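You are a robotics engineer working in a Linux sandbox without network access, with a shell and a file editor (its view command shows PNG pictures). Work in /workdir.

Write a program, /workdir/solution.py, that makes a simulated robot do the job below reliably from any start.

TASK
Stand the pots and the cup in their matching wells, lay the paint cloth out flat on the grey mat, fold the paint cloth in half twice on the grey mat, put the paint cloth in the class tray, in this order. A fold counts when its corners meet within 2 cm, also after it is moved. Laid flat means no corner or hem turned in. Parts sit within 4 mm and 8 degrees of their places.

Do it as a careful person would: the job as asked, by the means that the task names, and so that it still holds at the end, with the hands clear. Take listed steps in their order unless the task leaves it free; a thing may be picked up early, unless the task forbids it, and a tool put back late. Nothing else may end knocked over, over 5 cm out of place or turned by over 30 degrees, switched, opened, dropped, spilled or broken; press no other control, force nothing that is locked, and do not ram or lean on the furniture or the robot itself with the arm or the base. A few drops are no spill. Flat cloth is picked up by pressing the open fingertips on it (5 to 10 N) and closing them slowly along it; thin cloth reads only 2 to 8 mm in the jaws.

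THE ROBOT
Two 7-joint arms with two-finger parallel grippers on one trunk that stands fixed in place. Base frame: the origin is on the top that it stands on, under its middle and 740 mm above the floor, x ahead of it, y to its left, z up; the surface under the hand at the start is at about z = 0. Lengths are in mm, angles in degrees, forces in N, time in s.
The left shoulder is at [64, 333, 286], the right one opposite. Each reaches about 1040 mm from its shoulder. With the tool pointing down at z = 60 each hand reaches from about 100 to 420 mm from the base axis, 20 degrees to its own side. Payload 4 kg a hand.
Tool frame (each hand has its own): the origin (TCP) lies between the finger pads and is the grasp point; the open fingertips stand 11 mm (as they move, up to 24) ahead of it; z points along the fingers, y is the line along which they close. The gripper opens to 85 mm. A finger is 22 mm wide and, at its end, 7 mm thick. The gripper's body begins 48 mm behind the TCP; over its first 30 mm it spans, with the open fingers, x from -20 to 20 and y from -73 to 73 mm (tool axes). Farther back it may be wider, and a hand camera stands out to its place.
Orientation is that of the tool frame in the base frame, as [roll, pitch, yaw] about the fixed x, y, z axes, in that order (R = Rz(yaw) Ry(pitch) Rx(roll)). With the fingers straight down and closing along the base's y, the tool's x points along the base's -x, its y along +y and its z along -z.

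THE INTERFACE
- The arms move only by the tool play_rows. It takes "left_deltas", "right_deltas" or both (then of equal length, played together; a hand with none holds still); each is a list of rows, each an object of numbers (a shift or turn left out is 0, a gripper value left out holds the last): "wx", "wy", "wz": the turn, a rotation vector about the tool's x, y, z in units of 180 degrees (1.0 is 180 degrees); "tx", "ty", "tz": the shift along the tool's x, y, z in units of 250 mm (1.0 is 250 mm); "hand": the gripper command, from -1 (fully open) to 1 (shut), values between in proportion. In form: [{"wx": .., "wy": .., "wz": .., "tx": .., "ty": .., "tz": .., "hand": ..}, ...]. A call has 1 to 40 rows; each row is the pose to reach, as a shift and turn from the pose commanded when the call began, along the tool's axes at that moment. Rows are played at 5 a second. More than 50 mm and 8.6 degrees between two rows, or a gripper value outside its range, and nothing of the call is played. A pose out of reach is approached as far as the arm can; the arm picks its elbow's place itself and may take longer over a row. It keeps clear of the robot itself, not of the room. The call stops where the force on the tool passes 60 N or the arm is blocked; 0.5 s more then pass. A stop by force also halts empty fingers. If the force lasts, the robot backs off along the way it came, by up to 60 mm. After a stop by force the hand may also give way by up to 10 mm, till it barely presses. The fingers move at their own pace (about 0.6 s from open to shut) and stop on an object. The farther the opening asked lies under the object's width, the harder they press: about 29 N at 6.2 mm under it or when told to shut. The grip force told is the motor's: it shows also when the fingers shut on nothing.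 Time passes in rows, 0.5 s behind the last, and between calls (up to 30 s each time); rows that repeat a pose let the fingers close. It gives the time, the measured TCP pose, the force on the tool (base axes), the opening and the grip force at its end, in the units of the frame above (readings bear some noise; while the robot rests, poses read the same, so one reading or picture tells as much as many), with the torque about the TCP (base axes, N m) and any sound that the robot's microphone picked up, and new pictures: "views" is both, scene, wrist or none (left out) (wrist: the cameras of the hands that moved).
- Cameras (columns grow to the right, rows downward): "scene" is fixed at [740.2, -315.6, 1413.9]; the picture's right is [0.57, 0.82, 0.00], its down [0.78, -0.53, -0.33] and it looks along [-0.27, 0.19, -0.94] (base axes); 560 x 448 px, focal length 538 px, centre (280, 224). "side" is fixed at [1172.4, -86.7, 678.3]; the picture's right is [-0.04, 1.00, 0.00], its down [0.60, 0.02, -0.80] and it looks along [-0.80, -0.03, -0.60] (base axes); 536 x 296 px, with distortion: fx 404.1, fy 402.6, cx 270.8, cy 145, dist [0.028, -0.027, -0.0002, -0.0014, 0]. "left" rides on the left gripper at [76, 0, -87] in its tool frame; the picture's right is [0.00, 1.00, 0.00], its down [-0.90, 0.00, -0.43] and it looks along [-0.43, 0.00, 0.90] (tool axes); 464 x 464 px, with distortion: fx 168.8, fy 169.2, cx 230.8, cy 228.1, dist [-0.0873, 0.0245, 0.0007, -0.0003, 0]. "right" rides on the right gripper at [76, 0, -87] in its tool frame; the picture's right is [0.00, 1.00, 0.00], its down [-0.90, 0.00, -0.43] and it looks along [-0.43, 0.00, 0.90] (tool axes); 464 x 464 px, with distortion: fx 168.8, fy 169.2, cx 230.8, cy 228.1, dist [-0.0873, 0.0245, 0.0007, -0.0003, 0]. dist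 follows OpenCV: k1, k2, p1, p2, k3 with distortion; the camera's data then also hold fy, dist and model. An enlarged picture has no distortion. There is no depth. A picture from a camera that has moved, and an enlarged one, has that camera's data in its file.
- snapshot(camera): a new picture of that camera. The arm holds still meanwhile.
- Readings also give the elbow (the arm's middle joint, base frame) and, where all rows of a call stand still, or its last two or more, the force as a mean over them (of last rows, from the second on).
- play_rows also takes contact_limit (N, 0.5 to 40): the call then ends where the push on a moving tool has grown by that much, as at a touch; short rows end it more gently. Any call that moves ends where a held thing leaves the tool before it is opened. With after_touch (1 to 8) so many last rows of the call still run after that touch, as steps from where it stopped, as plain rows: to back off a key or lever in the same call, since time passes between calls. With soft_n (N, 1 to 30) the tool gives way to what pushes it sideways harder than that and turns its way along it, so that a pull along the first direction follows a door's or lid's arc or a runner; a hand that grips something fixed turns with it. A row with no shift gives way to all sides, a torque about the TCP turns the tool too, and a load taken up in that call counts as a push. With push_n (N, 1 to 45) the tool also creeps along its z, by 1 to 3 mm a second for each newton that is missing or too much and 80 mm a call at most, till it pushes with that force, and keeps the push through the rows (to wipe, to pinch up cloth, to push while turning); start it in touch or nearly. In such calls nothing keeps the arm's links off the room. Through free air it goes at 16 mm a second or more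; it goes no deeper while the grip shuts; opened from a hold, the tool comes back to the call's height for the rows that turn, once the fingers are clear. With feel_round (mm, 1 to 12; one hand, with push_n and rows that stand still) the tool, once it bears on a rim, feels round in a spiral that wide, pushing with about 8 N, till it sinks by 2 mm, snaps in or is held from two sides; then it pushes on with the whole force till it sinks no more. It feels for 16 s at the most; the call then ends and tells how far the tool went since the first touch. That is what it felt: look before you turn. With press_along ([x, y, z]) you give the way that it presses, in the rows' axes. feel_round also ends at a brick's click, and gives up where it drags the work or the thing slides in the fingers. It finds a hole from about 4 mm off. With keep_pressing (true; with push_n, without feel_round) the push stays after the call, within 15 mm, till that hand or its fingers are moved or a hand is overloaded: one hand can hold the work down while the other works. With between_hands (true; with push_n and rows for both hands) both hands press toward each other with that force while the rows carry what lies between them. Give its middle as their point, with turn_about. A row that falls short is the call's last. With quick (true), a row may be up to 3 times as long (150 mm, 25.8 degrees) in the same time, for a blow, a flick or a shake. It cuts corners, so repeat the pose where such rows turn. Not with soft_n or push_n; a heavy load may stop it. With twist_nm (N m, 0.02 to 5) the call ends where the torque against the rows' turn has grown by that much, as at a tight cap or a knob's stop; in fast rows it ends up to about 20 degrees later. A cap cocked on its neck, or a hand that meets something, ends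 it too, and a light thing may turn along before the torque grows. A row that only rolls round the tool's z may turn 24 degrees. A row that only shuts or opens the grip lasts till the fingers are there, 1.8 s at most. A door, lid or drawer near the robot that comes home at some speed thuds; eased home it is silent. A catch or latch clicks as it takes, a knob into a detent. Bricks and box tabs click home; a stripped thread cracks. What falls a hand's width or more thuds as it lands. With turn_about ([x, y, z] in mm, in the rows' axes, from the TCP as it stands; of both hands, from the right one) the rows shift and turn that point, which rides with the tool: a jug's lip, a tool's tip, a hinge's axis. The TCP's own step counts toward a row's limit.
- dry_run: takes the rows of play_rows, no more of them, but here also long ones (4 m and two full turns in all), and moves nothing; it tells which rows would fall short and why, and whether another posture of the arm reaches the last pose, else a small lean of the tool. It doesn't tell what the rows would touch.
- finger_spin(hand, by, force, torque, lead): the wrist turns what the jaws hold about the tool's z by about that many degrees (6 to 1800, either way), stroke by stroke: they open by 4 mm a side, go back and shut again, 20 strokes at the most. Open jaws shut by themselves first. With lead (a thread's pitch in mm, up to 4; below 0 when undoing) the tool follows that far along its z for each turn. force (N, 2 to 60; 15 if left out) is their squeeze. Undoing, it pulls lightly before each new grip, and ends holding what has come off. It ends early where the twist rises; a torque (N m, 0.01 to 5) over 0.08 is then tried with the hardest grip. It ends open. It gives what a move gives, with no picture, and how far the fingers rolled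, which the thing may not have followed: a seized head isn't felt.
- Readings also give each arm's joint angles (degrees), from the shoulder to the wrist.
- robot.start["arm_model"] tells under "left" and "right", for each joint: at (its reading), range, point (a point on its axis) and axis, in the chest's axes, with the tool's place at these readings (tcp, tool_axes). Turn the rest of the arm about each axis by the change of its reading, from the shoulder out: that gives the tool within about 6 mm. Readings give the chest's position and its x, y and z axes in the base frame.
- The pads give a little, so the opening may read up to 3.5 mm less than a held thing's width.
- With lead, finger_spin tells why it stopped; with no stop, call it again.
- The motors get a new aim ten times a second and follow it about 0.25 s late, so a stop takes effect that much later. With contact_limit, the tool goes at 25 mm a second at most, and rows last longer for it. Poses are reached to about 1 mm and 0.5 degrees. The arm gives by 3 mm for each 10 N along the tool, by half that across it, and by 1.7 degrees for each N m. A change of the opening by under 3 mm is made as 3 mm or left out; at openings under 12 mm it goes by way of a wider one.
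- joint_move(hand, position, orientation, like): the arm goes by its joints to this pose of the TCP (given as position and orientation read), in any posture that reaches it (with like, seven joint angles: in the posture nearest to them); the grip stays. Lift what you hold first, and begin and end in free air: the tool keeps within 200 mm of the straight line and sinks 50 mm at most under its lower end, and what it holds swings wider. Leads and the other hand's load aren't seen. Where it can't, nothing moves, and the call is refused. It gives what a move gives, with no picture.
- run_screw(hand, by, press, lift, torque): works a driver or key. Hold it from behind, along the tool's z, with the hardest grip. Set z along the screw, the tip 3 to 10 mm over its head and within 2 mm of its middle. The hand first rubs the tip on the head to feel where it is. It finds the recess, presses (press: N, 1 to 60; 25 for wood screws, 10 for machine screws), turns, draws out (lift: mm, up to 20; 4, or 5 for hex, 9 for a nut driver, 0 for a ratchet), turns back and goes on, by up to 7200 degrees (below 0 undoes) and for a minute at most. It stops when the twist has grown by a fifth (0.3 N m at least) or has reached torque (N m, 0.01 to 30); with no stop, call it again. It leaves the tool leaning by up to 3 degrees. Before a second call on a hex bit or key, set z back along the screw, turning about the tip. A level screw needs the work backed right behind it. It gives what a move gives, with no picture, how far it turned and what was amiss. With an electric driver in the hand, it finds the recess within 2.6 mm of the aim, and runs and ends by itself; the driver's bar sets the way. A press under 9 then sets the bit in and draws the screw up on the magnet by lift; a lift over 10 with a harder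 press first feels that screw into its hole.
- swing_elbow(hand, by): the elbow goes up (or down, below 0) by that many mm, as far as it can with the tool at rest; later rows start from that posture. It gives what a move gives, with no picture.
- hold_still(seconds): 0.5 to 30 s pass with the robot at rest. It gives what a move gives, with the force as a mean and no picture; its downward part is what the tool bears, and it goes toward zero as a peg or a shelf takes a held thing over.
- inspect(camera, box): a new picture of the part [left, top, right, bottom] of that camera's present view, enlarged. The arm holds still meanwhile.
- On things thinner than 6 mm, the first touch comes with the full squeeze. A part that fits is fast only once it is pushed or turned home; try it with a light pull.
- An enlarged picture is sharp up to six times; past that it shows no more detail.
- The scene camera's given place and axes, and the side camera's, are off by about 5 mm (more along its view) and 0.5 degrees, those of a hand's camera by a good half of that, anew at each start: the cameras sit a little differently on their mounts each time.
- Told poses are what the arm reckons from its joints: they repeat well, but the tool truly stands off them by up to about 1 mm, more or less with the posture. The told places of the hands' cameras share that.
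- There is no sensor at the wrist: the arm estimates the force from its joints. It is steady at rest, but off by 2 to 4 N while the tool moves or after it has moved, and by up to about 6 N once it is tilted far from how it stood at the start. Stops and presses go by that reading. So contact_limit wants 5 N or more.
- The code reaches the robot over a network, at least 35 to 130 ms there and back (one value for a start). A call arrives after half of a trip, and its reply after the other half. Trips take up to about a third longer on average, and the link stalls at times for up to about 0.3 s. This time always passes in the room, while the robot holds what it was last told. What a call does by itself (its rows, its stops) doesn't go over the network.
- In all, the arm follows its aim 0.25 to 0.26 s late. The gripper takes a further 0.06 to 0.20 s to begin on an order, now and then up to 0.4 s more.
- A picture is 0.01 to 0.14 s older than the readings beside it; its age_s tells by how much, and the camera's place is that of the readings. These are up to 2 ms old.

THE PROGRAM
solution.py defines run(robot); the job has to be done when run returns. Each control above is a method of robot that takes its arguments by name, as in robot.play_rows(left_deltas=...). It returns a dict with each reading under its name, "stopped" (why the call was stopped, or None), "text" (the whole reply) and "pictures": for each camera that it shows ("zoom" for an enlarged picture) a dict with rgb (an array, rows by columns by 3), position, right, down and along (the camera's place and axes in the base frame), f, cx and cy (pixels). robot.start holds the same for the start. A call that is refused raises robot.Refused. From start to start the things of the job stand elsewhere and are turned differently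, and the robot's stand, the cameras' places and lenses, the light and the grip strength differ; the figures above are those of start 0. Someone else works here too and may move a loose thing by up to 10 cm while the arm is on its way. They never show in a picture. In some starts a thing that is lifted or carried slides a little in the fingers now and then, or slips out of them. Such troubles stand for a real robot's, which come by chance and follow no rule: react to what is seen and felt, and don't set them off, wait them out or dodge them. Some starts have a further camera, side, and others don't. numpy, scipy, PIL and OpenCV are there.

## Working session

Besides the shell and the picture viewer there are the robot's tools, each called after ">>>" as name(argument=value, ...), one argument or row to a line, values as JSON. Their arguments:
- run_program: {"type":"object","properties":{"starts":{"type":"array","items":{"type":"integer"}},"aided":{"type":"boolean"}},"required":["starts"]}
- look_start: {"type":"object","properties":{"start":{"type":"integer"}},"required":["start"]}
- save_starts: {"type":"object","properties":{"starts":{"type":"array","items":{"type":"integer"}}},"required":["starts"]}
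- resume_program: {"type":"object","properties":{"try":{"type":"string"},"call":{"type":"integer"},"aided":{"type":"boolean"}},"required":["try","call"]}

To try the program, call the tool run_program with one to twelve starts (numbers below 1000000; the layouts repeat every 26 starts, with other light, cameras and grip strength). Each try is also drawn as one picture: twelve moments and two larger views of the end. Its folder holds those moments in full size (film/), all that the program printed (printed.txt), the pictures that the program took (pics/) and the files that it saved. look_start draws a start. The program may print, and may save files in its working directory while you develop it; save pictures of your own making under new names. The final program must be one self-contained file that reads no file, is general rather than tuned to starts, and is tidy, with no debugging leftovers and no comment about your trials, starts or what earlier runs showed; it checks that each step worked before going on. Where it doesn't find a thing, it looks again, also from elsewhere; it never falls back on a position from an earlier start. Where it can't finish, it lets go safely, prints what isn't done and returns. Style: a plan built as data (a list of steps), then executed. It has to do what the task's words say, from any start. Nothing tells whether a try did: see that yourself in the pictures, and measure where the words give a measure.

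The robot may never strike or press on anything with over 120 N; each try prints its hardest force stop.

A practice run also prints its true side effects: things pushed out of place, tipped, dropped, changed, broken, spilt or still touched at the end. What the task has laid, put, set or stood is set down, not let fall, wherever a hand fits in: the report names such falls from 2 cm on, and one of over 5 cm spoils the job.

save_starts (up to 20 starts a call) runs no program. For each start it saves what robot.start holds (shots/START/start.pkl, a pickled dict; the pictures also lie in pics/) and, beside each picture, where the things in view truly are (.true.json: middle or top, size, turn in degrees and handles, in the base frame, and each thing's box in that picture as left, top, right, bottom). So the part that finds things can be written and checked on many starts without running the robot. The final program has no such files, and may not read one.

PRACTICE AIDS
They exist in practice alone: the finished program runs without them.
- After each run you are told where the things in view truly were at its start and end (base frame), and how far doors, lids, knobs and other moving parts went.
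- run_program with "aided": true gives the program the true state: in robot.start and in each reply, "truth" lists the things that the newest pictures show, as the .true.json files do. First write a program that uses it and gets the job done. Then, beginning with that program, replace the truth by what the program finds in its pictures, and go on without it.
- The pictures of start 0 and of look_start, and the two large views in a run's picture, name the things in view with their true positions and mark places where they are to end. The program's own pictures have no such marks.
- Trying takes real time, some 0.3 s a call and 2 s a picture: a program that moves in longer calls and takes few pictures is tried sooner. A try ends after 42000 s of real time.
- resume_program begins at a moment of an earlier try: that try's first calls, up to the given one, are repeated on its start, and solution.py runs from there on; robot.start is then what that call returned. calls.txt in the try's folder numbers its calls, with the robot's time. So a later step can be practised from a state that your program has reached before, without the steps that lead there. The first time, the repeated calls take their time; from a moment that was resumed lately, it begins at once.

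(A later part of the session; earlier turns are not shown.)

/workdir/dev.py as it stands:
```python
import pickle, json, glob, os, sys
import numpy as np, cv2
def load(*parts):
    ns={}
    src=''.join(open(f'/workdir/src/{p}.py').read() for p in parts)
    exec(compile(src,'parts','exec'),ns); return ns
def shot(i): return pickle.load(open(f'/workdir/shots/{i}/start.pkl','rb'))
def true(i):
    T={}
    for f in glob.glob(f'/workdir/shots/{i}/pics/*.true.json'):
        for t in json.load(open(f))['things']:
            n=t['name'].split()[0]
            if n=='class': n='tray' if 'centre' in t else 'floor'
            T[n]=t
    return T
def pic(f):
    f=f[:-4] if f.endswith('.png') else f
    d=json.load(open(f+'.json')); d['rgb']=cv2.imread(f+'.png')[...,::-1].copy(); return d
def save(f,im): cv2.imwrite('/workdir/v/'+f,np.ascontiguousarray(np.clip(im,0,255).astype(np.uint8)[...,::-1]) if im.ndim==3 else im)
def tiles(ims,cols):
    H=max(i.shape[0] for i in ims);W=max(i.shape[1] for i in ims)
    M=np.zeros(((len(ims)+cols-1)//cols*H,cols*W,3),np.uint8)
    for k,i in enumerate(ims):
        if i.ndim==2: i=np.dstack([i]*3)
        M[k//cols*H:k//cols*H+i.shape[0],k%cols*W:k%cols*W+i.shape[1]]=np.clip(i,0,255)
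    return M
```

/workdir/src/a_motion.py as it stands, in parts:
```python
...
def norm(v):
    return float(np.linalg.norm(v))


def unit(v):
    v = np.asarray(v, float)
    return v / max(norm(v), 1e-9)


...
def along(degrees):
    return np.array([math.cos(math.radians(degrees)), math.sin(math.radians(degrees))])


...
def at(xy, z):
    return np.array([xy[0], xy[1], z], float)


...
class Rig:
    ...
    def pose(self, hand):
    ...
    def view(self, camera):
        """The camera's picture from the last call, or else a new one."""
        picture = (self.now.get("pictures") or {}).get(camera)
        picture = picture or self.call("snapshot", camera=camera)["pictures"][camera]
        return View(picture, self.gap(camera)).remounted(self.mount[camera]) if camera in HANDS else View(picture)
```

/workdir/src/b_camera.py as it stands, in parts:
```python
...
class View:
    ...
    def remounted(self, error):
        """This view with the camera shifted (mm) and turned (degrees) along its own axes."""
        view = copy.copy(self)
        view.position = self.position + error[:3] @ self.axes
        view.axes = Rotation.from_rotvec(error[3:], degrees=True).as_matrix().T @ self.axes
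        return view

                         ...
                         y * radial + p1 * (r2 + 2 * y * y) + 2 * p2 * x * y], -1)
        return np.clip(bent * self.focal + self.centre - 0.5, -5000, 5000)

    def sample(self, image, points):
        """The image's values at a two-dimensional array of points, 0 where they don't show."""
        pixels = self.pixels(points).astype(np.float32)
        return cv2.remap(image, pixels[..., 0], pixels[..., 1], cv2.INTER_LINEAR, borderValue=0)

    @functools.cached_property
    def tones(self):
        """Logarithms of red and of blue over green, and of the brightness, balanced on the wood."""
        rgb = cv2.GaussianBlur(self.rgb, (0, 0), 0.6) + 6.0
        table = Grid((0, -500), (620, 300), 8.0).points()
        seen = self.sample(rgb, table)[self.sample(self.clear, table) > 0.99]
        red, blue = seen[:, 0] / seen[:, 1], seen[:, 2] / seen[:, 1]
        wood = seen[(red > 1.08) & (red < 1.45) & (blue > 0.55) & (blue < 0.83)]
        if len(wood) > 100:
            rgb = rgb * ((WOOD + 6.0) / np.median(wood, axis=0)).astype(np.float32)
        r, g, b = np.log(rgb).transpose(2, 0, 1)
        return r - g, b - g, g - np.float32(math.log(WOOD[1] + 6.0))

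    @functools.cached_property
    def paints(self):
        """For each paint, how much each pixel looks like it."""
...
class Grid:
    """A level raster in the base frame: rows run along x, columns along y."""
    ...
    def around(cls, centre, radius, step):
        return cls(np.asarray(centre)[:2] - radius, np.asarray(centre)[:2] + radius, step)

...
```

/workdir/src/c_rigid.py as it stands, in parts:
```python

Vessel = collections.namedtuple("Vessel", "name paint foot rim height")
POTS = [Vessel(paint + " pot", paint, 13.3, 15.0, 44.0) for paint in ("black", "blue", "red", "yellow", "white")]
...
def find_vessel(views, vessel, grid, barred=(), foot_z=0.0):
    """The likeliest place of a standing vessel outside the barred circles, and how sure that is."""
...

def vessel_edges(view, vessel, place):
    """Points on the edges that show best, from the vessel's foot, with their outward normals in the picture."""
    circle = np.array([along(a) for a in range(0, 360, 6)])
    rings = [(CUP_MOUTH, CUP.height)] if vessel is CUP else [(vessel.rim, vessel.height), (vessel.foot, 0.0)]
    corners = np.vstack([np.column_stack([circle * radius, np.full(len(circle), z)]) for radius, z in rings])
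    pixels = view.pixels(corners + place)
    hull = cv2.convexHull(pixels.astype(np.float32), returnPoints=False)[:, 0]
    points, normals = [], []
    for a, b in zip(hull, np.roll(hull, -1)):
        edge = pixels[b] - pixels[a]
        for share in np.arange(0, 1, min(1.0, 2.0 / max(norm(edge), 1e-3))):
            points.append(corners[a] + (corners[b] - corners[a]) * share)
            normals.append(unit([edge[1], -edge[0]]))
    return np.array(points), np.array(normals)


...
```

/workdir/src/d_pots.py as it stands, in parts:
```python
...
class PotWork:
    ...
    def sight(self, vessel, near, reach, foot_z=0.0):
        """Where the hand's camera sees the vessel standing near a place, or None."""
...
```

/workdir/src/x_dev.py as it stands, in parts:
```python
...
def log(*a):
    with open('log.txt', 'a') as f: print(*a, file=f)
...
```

```bash
cd /workdir && grep -h -B1 "\.elbow" runs/007_start*/log.txt | grep -o "elbow\| q\[[^]]*\]" | tr '\n' ' ' | sed 's/\] *elbow */] -> /g' | fold -w 200; echo; grep -A3 "stood red" runs/007_start10/log.txt | cut -c1-100; grep -B2 "stood red" runs/007_start10/log.txt | cut -c1-120; grep -B4 -A2 "passed its limit" runs/007_start10/log.txt | cut -c1-170; grep -h -B1 "other arm" runs/007_start*/log.txt | head -8 | cut -c1-200
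```

```text
elbow  q[-27,26,-29,119,19,39,66] -> q[22,2,-36,104,1,75,-108] -> q[20,1,-38,104,1,74,-108] -> q[104,21,16,132,-2,35,-146] -> q[-16,20,-23,128,14,34,63] -> q[-26,26,-26,119,18,39,67] -> q[-30,21,-29,1
28,18,35,67] -> q[-34,20,-24,128,13,34,90] -> q[34,0,-40,106,0,75,-84] -> q[-27,26,-28,118,19,39,68] 
  stood red pot [-2.2  0.8] [350.0, -237.0, 28.0]
  try grasp 260.0 [ 7. 39.] 269.7481277580683 28.5
   dry: right hand would fall short: row 10, 11 (row 10: the arm would meet the robot's body; short 
  try grasp 240.0 [20. 35.] 269.7481277580683 29.4
       ! stops so far: 1, the hardest at 79 N
  sight red pot [ 350.75543787 -239.11949728] 0.99
  stood red pot [-2.2  0.8] [350.0, -237.0, 28.0]
  over well [ 353.4 -311.7   49.8] [355.0, -315.0, 87.0]
  dots [0.52 0.13 0.1  0.12 0.6 ]
     . t=121.4 R364 r:[358.4,-308.8,101.3] F[-1,3,2] g29.2 q[4,20,-12,131,27,31,51] 
       ! stops so far: 1, the hardest at 79 N
       ! stopped in row 3 (right hand): the force on the tool passed its limit at 79 N (the readings are from after the stop); the commanded pose is now the measured one
     . t=122.4 R368 r:[358.6,-309.1,101.5] F[0,2,0] g29.2 q[3,20,-13,131,27,31,52] 
       ! stops so far: 1, the hardest at 79 N
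  try grasp 250.0 [ -8. -23.] 270.08241422837887 15.4
   dry: right hand would fall short: row 2, 3, 4, 5, 6, 7, 8 (row 2: the arm would meet the other arm; short by 94.0 mm and 13.0 degrees; another posture of t
  try grasp 230.0 [-21. -25.] 270.08241422837887 19.8
   dry: right hand would fall short: row 2, 3, 4, 5, 6, 7, 8 (row 2: the arm would meet the other arm; short by 95.0 mm and 11.0 degrees; another posture of t
  try grasp 260.0 [ -7. -39.] 270.08241422837887 23.2
   dry: right hand would fall short: row 2, 3, 4, 5, 6, 7, 8 (row 2: the arm would meet the other arm; short by 74.0 mm and 12.0 degrees; another posture of t
  try grasp 240.0 [-20. -35.] 270.08241422837887 23.6
   dry: right hand would fall short: row 2, 3, 4, 5, 6, 7, 8 (row 2: the arm would meet the other arm; short by 83.0 mm and 11.0 degrees; another posture of t
```

```bash
cd /workdir && cp src/c_rigid.py src/old_c_rigid.txt && python3 - <<'EOF'
s=open('src/c_rigid.py').read()
a=s.index("def vessel_edges(")
s=s[:a]+'''def outline(view, vessel, centres, axes):
    """The pixels round the vessel for each of many poses, and which of them are in sight."""
    def rows(values):
        return np.broadcast_to(values, (len(centres), np.shape(values)[-1]))

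    toward = view.position - centres
    level = (toward * axes).sum(axis=1, keepdims=True)
    distance = np.linalg.norm(toward - level * axes, axis=1, keepdims=True) + 1e-6
    front = (toward - level * axes) / distance
    level = level + vessel.height / 2
    ratio = (vessel.foot + (vessel.rim - vessel.foot) * level / vessel.height) / distance
    side = np.arccos(np.clip(ratio, -1, 1))
    up, sweep = np.linspace(0.03, 0.97, 14), np.linspace(0.03, 0.97, 16)
    radius = np.interp(up, *vessel.profile)
    top_end = np.where(level > vessel.height, 2 * np.pi - side, -side)
    foot_end = np.where(level < 0, side - 2 * np.pi, side)
    parts = [(side + 0 * up, radius, up, ratio < 1),
             (side + (top_end - side) * sweep, vessel.rim + 0 * sweep, 1 + 0 * sweep, (ratio < 1) | (level > 0)),
             (-side + 0 * up, radius[::-1], up[::-1], ratio < 1),
             (-side + (foot_end + side) * sweep, vessel.foot + 0 * sweep, 0 * sweep, (ratio < 1) | (level < 0))]
    if vessel is CUP:
        parts.append((np.linspace(0, 6.0, 22), np.full(22, CUP_MOUTH), np.ones(22), level > vessel.height + 10))
    curves = []
    for angle, reach, share, shown in parts:
        angle, reach, share = (rows(values)[..., None] for values in (angle, reach, share))
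        points = (centres[:, None] + (share - 0.5) * vessel.height * axes[:, None]
                  + reach * (np.cos(angle) * front[:, None] + np.sin(angle) * np.cross(axes, front)[:, None]))
        curves.append((view.pixels(points), shown))
    return curves


def agreement(view, vessel, centres, axes, width):
    """How well the vessel's outline lies on edges of the view, with its paint inside, in each pose."""
    def read(image, pixels):
        pixels = pixels.astype(np.float32)
        return cv2.remap(image, pixels[..., 0], pixels[..., 1], cv2.INTER_LINEAR, borderValue=0)

    middle = view.pixels(centres)[:, None]
    paint, total, length = view.paints[vessel.paint], 0.0, 0.0
    for number, (pixels, shown) in enumerate(outline(view, vessel, centres, axes)):
        step = np.gradient(pixels, axis=1)
        size = np.linalg.norm(step, axis=2) + 1e-6
        normal = step[..., ::-1] * (1, -1) / size[..., None]
        normal *= width * np.sign((normal * (pixels - middle)).sum(axis=2, keepdims=True))
        inner, outer = pixels - normal, pixels + normal
        value = np.sqrt(np.linalg.norm(read(view.shade, inner) - read(view.shade, outer), axis=2))
        if number < 4:
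            value += 0.25 * (read(paint, inner) + read(paint, (pixels + middle) / 2) - 2 * read(paint, pixels + 2 * normal))
        weight = size * shown
        total += (weight * np.where(read(view.clear, pixels) > 0.99, value, 0.45)).sum(axis=1)
        length += weight.sum(axis=1)
    return total / length


def fit_vessel(views, vessel, centre, axis, spread, rounds=9):
    """The centre and axis that agree best with the views, near the given ones, and that agreement.

    spread tells how far to search: level, in height, and in the axis' direction."""
    chance = np.random.default_rng(0)
    for scale in 0.62 ** np.arange(rounds):
        centres = centre + chance.normal(size=(240, 3)) * (spread[0], spread[0], spread[1]) * scale
        axes = axis + chance.normal(size=(240, 3)) * spread[2] * scale
        axes /= np.linalg.norm(axes, axis=1, keepdims=True)
        score = np.mean([agreement(view, vessel, centres, axes, max(1.0, 3.5 * scale)) for view in views], axis=0)
        best = np.argsort(-score)[:8]
        centre, axis = centres[best].mean(axis=0), unit(axes[best].mean(axis=0))
    return Lie(centre, axis, float(score[best[0]]))


def fit_any_lie(views, vessel, centre):
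    """The pose of a vessel that may stand, lean or lie."""
    ways = [UP, -UP] + [at(along(a), rise) for a in range(0, 360, 45) for rise in (0.0, 1.0)]
    fits = sorted((fit_vessel(views, vessel, centre, unit(way), (8, 8, 0.25), 6) for way in ways), key=lambda f: -f.score)
    return max((fit_vessel(views, vessel, fit.centre, sign * fit.axis, (1.5, 2, 0.08), 7)
                for fit in fits[:3] for sign in (1, -1)), key=lambda fit: fit.score)
'''
a=s.index("Vessel = "); b=s.index("TABLE = ")
s=s[:a]+'''Vessel = collections.namedtuple("Vessel", "name paint foot rim height profile")
Lie = collections.namedtuple("Lie", "centre axis score")
POTS = [Vessel(paint + " pot", paint, 14.0, 15.0, 44.0, ((0.81, 0.82), (14.0, 15.0)))
        for paint in ("black", "blue", "red", "yellow", "white")]
CUP = Vessel("cup", "green", 18.0, 22.3, 60.0, ((0.0, 1.0), (18.0, 22.3)))
CUP_MOUTH = 20.0
UP = np.array([0.0, 0.0, 1.0])
'''+s[b:]
open('src/c_rigid.py','w').write(s)
s=open('src/b_camera.py').read()
s=s.replace('''    @functools.cached_property
    def tones(self):''','''    @functools.cached_property
    def shade(self):
        return np.log(self.rgb + 20.0)

    @functools.cached_property
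    def tones(self):''')
open('src/b_camera.py','w').write(s)
EOF
cat >> dev.py <<'EOF'
import re
def runviews(run,ns,hand='right'):
    """wrist views of a run with gap and mount from its log"""
    L=open(f'/workdir/runs/{run}/log.txt').read().split('\n'); m=np.zeros(6); gaps=[]
    for l in L:
        if l.startswith('tray '): m=np.array(re.findall(r'\[(.*?)\]',l)[2].split(),float)
        q=re.search(hand[0]+r':\[(.*?)\] F\[(.*?)\] g([\d.]+)',l)
        if q and l.rstrip().endswith(('right','left')): gaps.append((np.array(q[1].split(','),float),float(q[3]),float(re.search(r't=([\d.]+)',l)[1])))
    out=[]
    files=sorted(glob.glob(f'/workdir/runs/{run}/pics/*_{hand}.png'))[1:]
    k=0
    for f in files:
        P=pic(f); A=np.array([P['right'],P['down'],P['along']])
        for j in range(k,len(gaps)):
            if abs(np.linalg.norm(gaps[j][0]-P['position'])-115.5)<0.6: k=j; break
        v=ns['View'](P,gaps[k][1]).remounted(m); v.name=f[-13:-10]; v.tcp=gaps[k][0]; v.gap=gaps[k][1]; v.t=gaps[k][2]; out.append(v); k=min(k+1,len(gaps)-1)
    return out
EOF
cat > t4.py <<'EOF'
from dev import *
import time
ns=load('a_motion','b_camera','c_rigid'); globals().update(ns)
for st in (11,25,22,7,19,23,15,13,24,4):
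    V=runviews(f'007_start{st}',ns); T=true(st); o=f'{st}: '
    for ves in [CUP]+POTS:
        c=np.array(T[ves.paint]['centre'])
        H=[v for v in V if norm(v.tcp[:2]-c[:2])<14 and abs(v.tcp[2]-ves.height-50)<3]
        if not H: continue
        v=H[0]; p,s=find_vessel([v],ves,Grid.around(c,60,2.)); t0=time.time()
        f=fit_vessel([v],ves,at(p,ves.height/2),UP,(5,0,0)); t1=time.time()
        ly=max(fit_vessel([v],ves,at(p,ves.rim),at(along(a),0),(8,0,0.2),7).score for a in range(0,360,60))
        o+=f'{ves.paint[:3]} {(f.centre-c)[:2].round(1)} {f.score:.2f}/{ly:.2f} | '
    print(o,round(t1-t0,2))
EOF
python3 t4.py
```

```text
11: blu [-61.3 -60.1] 0.45/0.45 | red [-18.1   6.9] 0.66/0.86 | yel [-2.5 -0.9] 0.68/0.63 | whi [-59.3 -61.8] 0.45/0.45 |  0.04
25: blu [-60.5 -60.4] 0.45/0.45 | red [-63.5 -63.5] 0.36/0.63 | whi [0.8 0.1] 0.74/0.49 |  0.04
22: gre [1.8 0.2] 0.94/0.82 | bla [1.5 0.2] 1.08/0.79 | blu [-0.2 -2.2] 1.08/1.06 | red [ 1.3 -0.8] 1.05/0.77 | yel [ 1.  -1.6] 1.02/0.72 | whi [-44.1 -49.4] 0.35/0.42 |  0.04
7: gre [-58.1 -57.4] 0.43/0.81 | bla [-60.3 -56.8] 0.45/0.48 | blu [-56.1 -64.1] 0.45/0.45 | red [-2.8 -1.9] 1.23/1.24 | yel [-62.9 -61.9] 0.45/0.45 | whi [-70.  -56.2] 0.49/0.76 |  0.04
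19: whi [10.2 -7.7] 0.56/0.64 |  0.04
23: gre [ 0.3 -1.8] 1.07/0.83 | bla [ 0.  -1.9] 1.22/1.12 | blu [-0.4 -2.5] 1.20/1.05 | red [-0.3 -3.1] 1.14/0.83 | whi [ 1.3 -0.9] 0.84/0.70 |  0.04
15: whi [-0.6  2.6] 0.83/0.81 |  0.04
13: gre [ 0.1 -1.4] 1.04/0.80 | bla [ 0.3 -1.2] 1.19/0.73 | blu [ 0.7 -1.2] 1.15/0.77 | red [ 0.7 -1.4] 1.14/0.78 | yel [ 0.3 -1. ] 1.07/0.87 | whi [ -4.7 -55. ] 0.48/0.67 |  0.04
24: blu [14.5  4.3] 0.87/1.07 | red [ 1.9 -1.6] 1.22/1.18 |  0.04
4: gre [-56.4 -51.2] 0.45/0.66 | whi [-54.2 -64. ] 0.49/0.46 |  0.04
```

```bash
cd /workdir && python3 - <<'EOF'
s=open('dev.py').read()
s=s[:s.index('def runviews')]+'''def runviews(run,ns,hand='right',gap=None):
    """wrist views of a run with the mount from its log; .tcp is worked out from the camera"""
    m=np.zeros(6); gaps=[]
    for l in open(f'/workdir/runs/{run}/log.txt'):
        if l.startswith('tray ') and hand=='right': m=np.array(re.findall(r'\\[(.*?)\\]',l)[2].split(),float)
        if l.startswith('mount '+hand): m=np.array(re.findall(r'\\[(.*?)\\]',l)[0].split(),float)
        q=re.search(hand[0]+r':\\[(.*?)\\] F\\[(.*?)\\] g([\\d.]+)',l)
        if q and l.rstrip().endswith(('right','left')): gaps.append((np.array(q[1].split(','),float),float(q[3]),float(re.search(r't=([\\d.]+)',l)[1])))
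    out=[]
    for f in sorted(glob.glob(f'/workdir/runs/{run}/pics/*_{hand}.png'))[1:]:
        P=pic(f); d,a=np.array(P['down']),np.array(P['along']); x=-0.9026*d-0.4305*a; z=-0.4305*d+0.9026*a
        tcp=np.array(P['position'])-76*x+87*z
        g=min(gaps,key=lambda g:np.linalg.norm(g[0]-tcp))
        v=ns['View'](P,g[1]).remounted(m); v.name=os.path.basename(f)[:3]; v.tcp=tcp; v.gap=g[1]; v.t=g[2]; out.append(v)
    return out
'''
open('dev.py','w').write(s)
EOF
python3 t4.py
```

```text
11: gre [-0.4 -0.7] 1.05/0.86 | bla [-1.5 -1.5] 1.28/0.91 | blu [-1.2 -0.9] 1.10/0.85 | red [-0.2 -1.2] 1.13/0.83 | yel [-1.  -0.6] 1.14/0.72 | whi [-0.6 -0.9] 1.06/0.90 |  0.04
25: gre [1.4 1.3] 1.00/0.81 | bla [1.5 1.1] 1.14/0.88 | blu [ 0.7 -0.5] 1.15/1.03 | red [1.5 0.6] 1.09/0.76 | whi [1.  0.4] 0.88/0.75 |  0.05
22: gre [1.8 0.2] 0.94/0.82 | bla [1.5 0.2] 1.08/0.79 | blu [-0.2 -2.2] 1.08/1.06 | red [ 1.3 -0.8] 1.05/0.77 | yel [ 1.  -1.6] 1.02/0.72 | whi [ 1.  -0.6] 0.83/0.69 |  0.04
7: gre [ 0.7 -0.4] 1.00/0.85 | bla [ 0.6 -0.8] 1.19/1.04 | blu [-0.5 -1.9] 1.13/0.74 | red [-0.6 -0.6] 1.11/0.79 | yel [ 0.1 -0.7] 0.97/0.72 | whi [ 0.1 -1.1] 1.03/0.86 |  0.04
19: gre [-1.1 -0. ] 1.06/0.90 | bla [-1.4 -0.7] 1.26/1.11 | blu [-1.8 -1.6] 1.19/1.06 | red [-0.8 -1.4] 1.20/1.00 | yel [-1.1  0.2] 1.17/0.98 | whi [-0.9  0.2] 1.16/0.74 |  0.04
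23: gre [ 0.3 -1.8] 1.07/0.83 | bla [ 0.  -1.9] 1.22/1.12 | blu [-0.4 -2.5] 1.20/1.05 | red [-0.3 -3.1] 1.14/0.83 | yel [-0.8 -0.8] 0.88/0.59 | whi [ 0.3 -1.4] 1.26/0.80 |  0.04
15: gre [-0.6  3.3] 1.04/0.84 | bla [-0.1  2.7] 1.30/0.96 | blu [-0.3  2.4] 1.25/1.09 | red [-0.5  1.8] 1.19/0.95 | yel [-0.4  2.7] 1.08/0.84 | whi [-0.9  1.8] 1.00/0.82 |  0.04
13: gre [ 0.1 -1.4] 1.04/0.80 | bla [ 0.3 -1.2] 1.19/0.73 | blu [ 0.7 -1.2] 1.15/0.77 | red [ 0.7 -1.4] 1.14/0.78 | yel [ 0.3 -1. ] 1.07/0.87 | whi [ 0.7 -0.7] 1.05/0.73 |  0.04
24: gre [-1.5 -0.5] 1.11/0.84 | bla [-0.9 -0.8] 1.38/0.90 | blu [-1.7 -1.5] 1.20/1.07 | red [-0.3 -1.5] 1.13/0.74 | yel [-0.8 -0.8] 1.24/0.80 | whi [-1.3 -1.4] 1.07/0.89 |  0.05
4: gre [ 1.  -1.4] 0.98/0.79 | bla [ 1.1 -2.9] 1.14/1.11 | blu [ 1.6 -0.9] 1.10/0.82 | red [ 1.8 -1.4] 1.02/0.75 | yel [ 1.1 -0.7] 1.07/0.93 | whi [ 0.3 -1. ] 1.17/0.76 |  0.05
```

```bash
cd /workdir && cat > t6.py <<'EOF'
from dev import *
import time
ns=load('a_motion','b_camera','c_rigid'); globals().update(ns)
ims=[]
def draw(v,ves,f):
    x,y=v.pixels(f.centre); k=3
    im=cv2.resize(cv2.getRectSubPix(v.rgb,(80,80),(float(x),float(y))),None,fx=k,fy=k,interpolation=cv2.INTER_CUBIC).clip(0,255).astype(np.uint8)
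    for n,(px,sh) in enumerate(outline(v,ves,f.centre[None],f.axis[None])):
        if sh[0,0]:
            for q in px[0]: cv2.circle(im,tuple(int(round(t)) for t in (q-(x,y)+40)*k-0.5),1,(0,255,0) if n==1 else (255,0,255),-1)
    cv2.putText(im,v.name,(2,12),0,0.45,(0,255,255)); return im
V1=runviews('007_start1',ns); V10=runviews('007_start10',ns)
for V,ves,c,t0,t1 in ((V1,POTS[0],(530,-246,21),112,300),(V1,POTS[2],(71,-102,15),172,300),(V1,CUP,(473,-338,36),36,80),(V10,CUP,(364,-322,50),31,118)):
    c=np.array(c,float)
    H=[v for v in V if t0<v.t<t1 and norm(v.position-c)<270 and v.sample(v.clear,c[None,None])[0,0]==1 and v.tcp[2]>70]
    print([(v.name,v.position.round().tolist()) for v in H])
    if len(H)<2: continue
    pairs=sorted(itertools.combinations(H,2),key=lambda p:unit(p[0].position-c)@unit(p[1].position-c))
    for pr in (pairs[0],pairs[len(pairs)//3]):
        t=time.time(); f=fit_any_lie(pr,ves,c+(5,-6,4)); g=fit_vessel(pr,ves,f.centre,-f.axis,(1.5,2,0.08),7)
        print(ves.name,[v.name for v in pr],(f.centre-c).round(1),f.axis.round(2),round(f.score,3),'flip',round(g.score,3),round(time.time()-t,1))
        ims+=[draw(v,ves,f) for v in pr]
save('a.png',tiles(ims,4))
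EOF
python3 t6.py
```

```text
[('088', [512.0, -372.0, 129.0]), ('090', [515.0, -390.0, 129.0]), ('093', [527.0, -378.0, 129.0]), ('095', [517.0, -391.0, 129.0]), ('097', [528.0, -377.0, 129.0]), ('099', [518.0, -390.0, 129.0]), ('102', [528.0, -375.0, 129.0]), ('104', [516.0, -287.0, 213.0]), ('106', [406.0, -235.0, 184.0]), ('163', [399.0, -302.0, 182.0]), ('171', [400.0, -303.0, 224.0]), ('195', [405.0, -97.0, 126.0]), ('199', [405.0, -96.0, 133.0])]
black pot ['099', '195'] [-1.5 -0.3 -0.7] [-0.74 -0.67  0.02] 1.189 flip 1.142 1.4
black pot ['171', '199'] [-0.6 -1.1 -1.3] [-0.77 -0.64  0.03] 1.381 flip 1.335 1.4
[('132', [200.0, -159.0, 216.0]), ('137', [119.0, -20.0, 159.0]), ('139', [112.0, -3.0, 172.0]), ('144', [111.0, -133.0, 195.0]), ('146', [108.0, -19.0, 159.0]), ('149', [116.0, -1.0, 159.0]), ('151', [101.0, 6.0, 179.0]), ('155', [103.0, -133.0, 195.0])]
red pot ['132', '151'] [-0.5 -0.5 -2.7] [-0.9  -0.39  0.17] 1.089 flip 1.073 1.5
red pot ['139', '155'] [ 0.1 -0.5 -1. ] [-0.9  -0.43 -0.06] 1.125 flip 1.119 1.5
[('022', [410.0, -324.0, 205.0]), ('029', [471.0, -418.0, 199.0]), ('034', [466.0, -412.0, 201.0]), ('039', [467.0, -410.0, 202.0]), ('044', [466.0, -413.0, 200.0]), ('049', [466.0, -413.0, 201.0]), ('054', [466.0, -412.0, 200.0]), ('058', [467.0, -412.0, 201.0])]
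cup ['022', '029'] [ 1.1 -0.9 -1.4] [-0.05  0.02  1.  ] 1.04 flip 0.931 1.9
cup ['029', '058'] [ 2.3 11.9  5.2] [ 0.16  0.47 -0.87] 1.387 flip 1.007 1.9
[('032', [399.0, -256.0, 199.0])]
```

View /workdir/v/a.png

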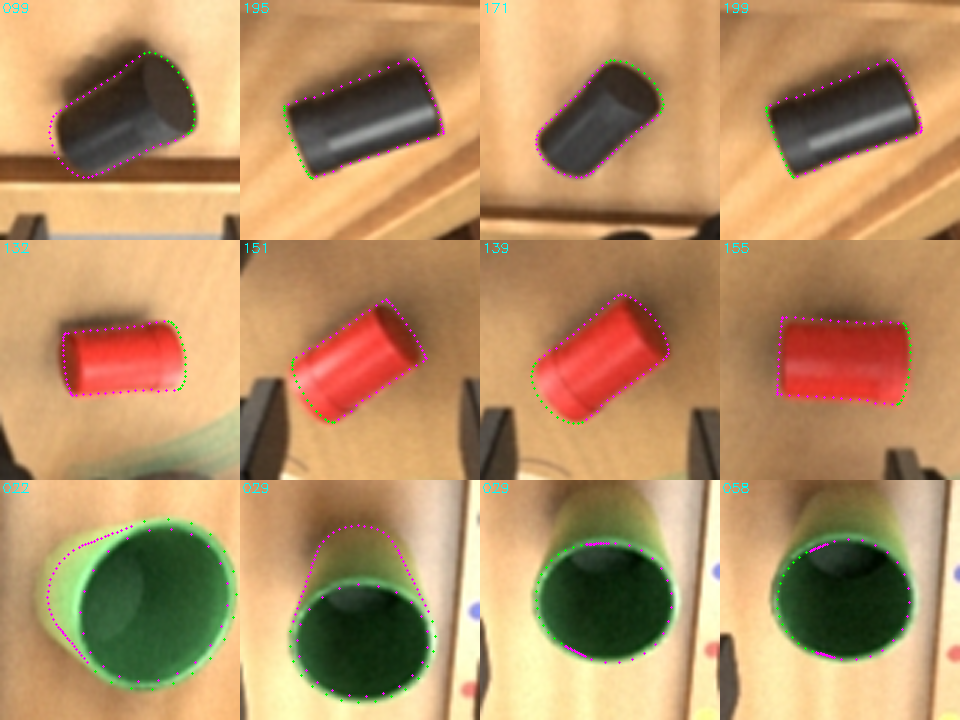

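```bash
cd /workdir && cat > t7.py <<'EOF'
from dev import *
ns=load('a_motion','b_camera','c_rigid'); globals().update(ns)
V1={v.name:v for v in runviews('007_start1',ns)}
ims=[]
for ves,c,ax,names in ((POTS[0],(530,-246,21),(-.75,-.66,0),('195','199','171','104','106','163','099')),(POTS[2],(71,-102,15),(-.9,-.43,0),('144','155','132','137','139','151','146'))):
    f=fit_vessel([V1[n] for n in names],ves,np.array(c,float),unit(ax),(2,2,0.1)); print(f)
    for n in names:
        v=V1[n]; g=fit_vessel([v],ves,f.centre,f.axis,(1,0.3,0.03)); to=v.position-g.centre; fr=to-(to@g.axis)*g.axis; s=unit(np.cross(g.axis,fr)); k=15/norm(fr)
        t,r=np.meshgrid(np.arange(-28,28,.25),np.arange(-20,20,.25))
        P=g.centre+t[...,None]*g.axis+r[...,None]*s*math.sqrt(1-k*k)+np.abs(r[...,None])*k*unit(fr)
        im=v.sample(v.rgb,P); sh=v.sample(v.shade,P); gr=np.linalg.norm(np.gradient(sh,axis=0),axis=2)
        o=[]
        for a,b in ((-20,-15),(-11,-6),(4,10),(15,20)):
            pr=gr[:,(t[0]>a)&(t[0]<b)].mean(1); rr=r[:,0]
            o.append([round(float(abs(rr[m][np.argmax(pr[m])])),2) for m in (rr<-10,rr>10)])
        print(n,o,[sum(x)/2 for x in o]); ims.append(im)
save('a.png',tiles(ims,7))
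EOF
python3 t7.py
```

```text
Lie(centre=array([ 528.26380069, -246.62029348,   19.82677818]), axis=array([-0.76689115, -0.64024431,  0.0443304 ]), score=1.2108506345672585)
195 [[14.0, 13.25], [13.75, 13.25], [13.75, 13.0], [14.5, 14.5]] [13.625, 13.5, 13.375, 14.5]
199 [[13.75, 13.25], [13.75, 13.25], [13.75, 13.0], [14.5, 14.25]] [13.5, 13.5, 13.375, 14.375]
171 [[13.5, 13.5], [13.5, 13.5], [13.5, 13.5], [14.25, 14.5]] [13.5, 13.5, 13.5, 14.375]
104 [[13.0, 13.75], [13.0, 13.75], [13.25, 13.75], [14.5, 14.5]] [13.375, 13.375, 13.5, 14.5]
106 [[14.0, 13.75], [14.0, 13.5], [14.0, 13.5], [14.75, 14.75]] [13.875, 13.75, 13.75, 14.75]
163 [[14.0, 13.75], [13.5, 13.5], [13.75, 13.25], [14.5, 14.25]] [13.875, 13.5, 13.5, 14.375]
099 [[13.5, 19.0], [12.75, 14.5], [14.5, 18.5], [13.25, 15.5]] [16.25, 13.625, 16.5, 14.375]
Lie(centre=array([  70.53776788, -102.67182519,   13.27835506]), axis=array([-0.90167167, -0.43237987,  0.00598805]), score=1.0330844584027845)
144 [[13.5, 13.5], [13.75, 13.0], [14.25, 13.5], [14.25, 14.5]] [13.5, 13.375, 13.875, 14.375]
155 [[13.0, 13.5], [13.25, 13.25], [14.0, 13.75], [14.25, 14.5]] [13.25, 13.25, 13.875, 14.375]
132 [[13.5, 13.0], [20.0, 14.0], [13.0, 14.25], [14.75, 15.0]] [13.25, 17.0, 13.625, 14.875]
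137 [[13.25, 13.5], [13.25, 13.5], [13.25, 13.5], [14.75, 14.75]] [13.375, 13.375, 13.375, 14.75]
139 [[13.5, 13.0], [13.5, 12.75], [13.75, 13.25], [14.75, 14.5]] [13.25, 13.125, 13.5, 14.625]
151 [[13.25, 13.25], [13.25, 13.25], [13.75, 10.25], [14.75, 14.0]] [13.25, 13.25, 12.0, 14.375]
146 [[13.25, 13.25], [13.25, 13.25], [13.25, 10.25], [14.5, 10.25]] [13.25, 13.25, 11.75, 12.375]
```

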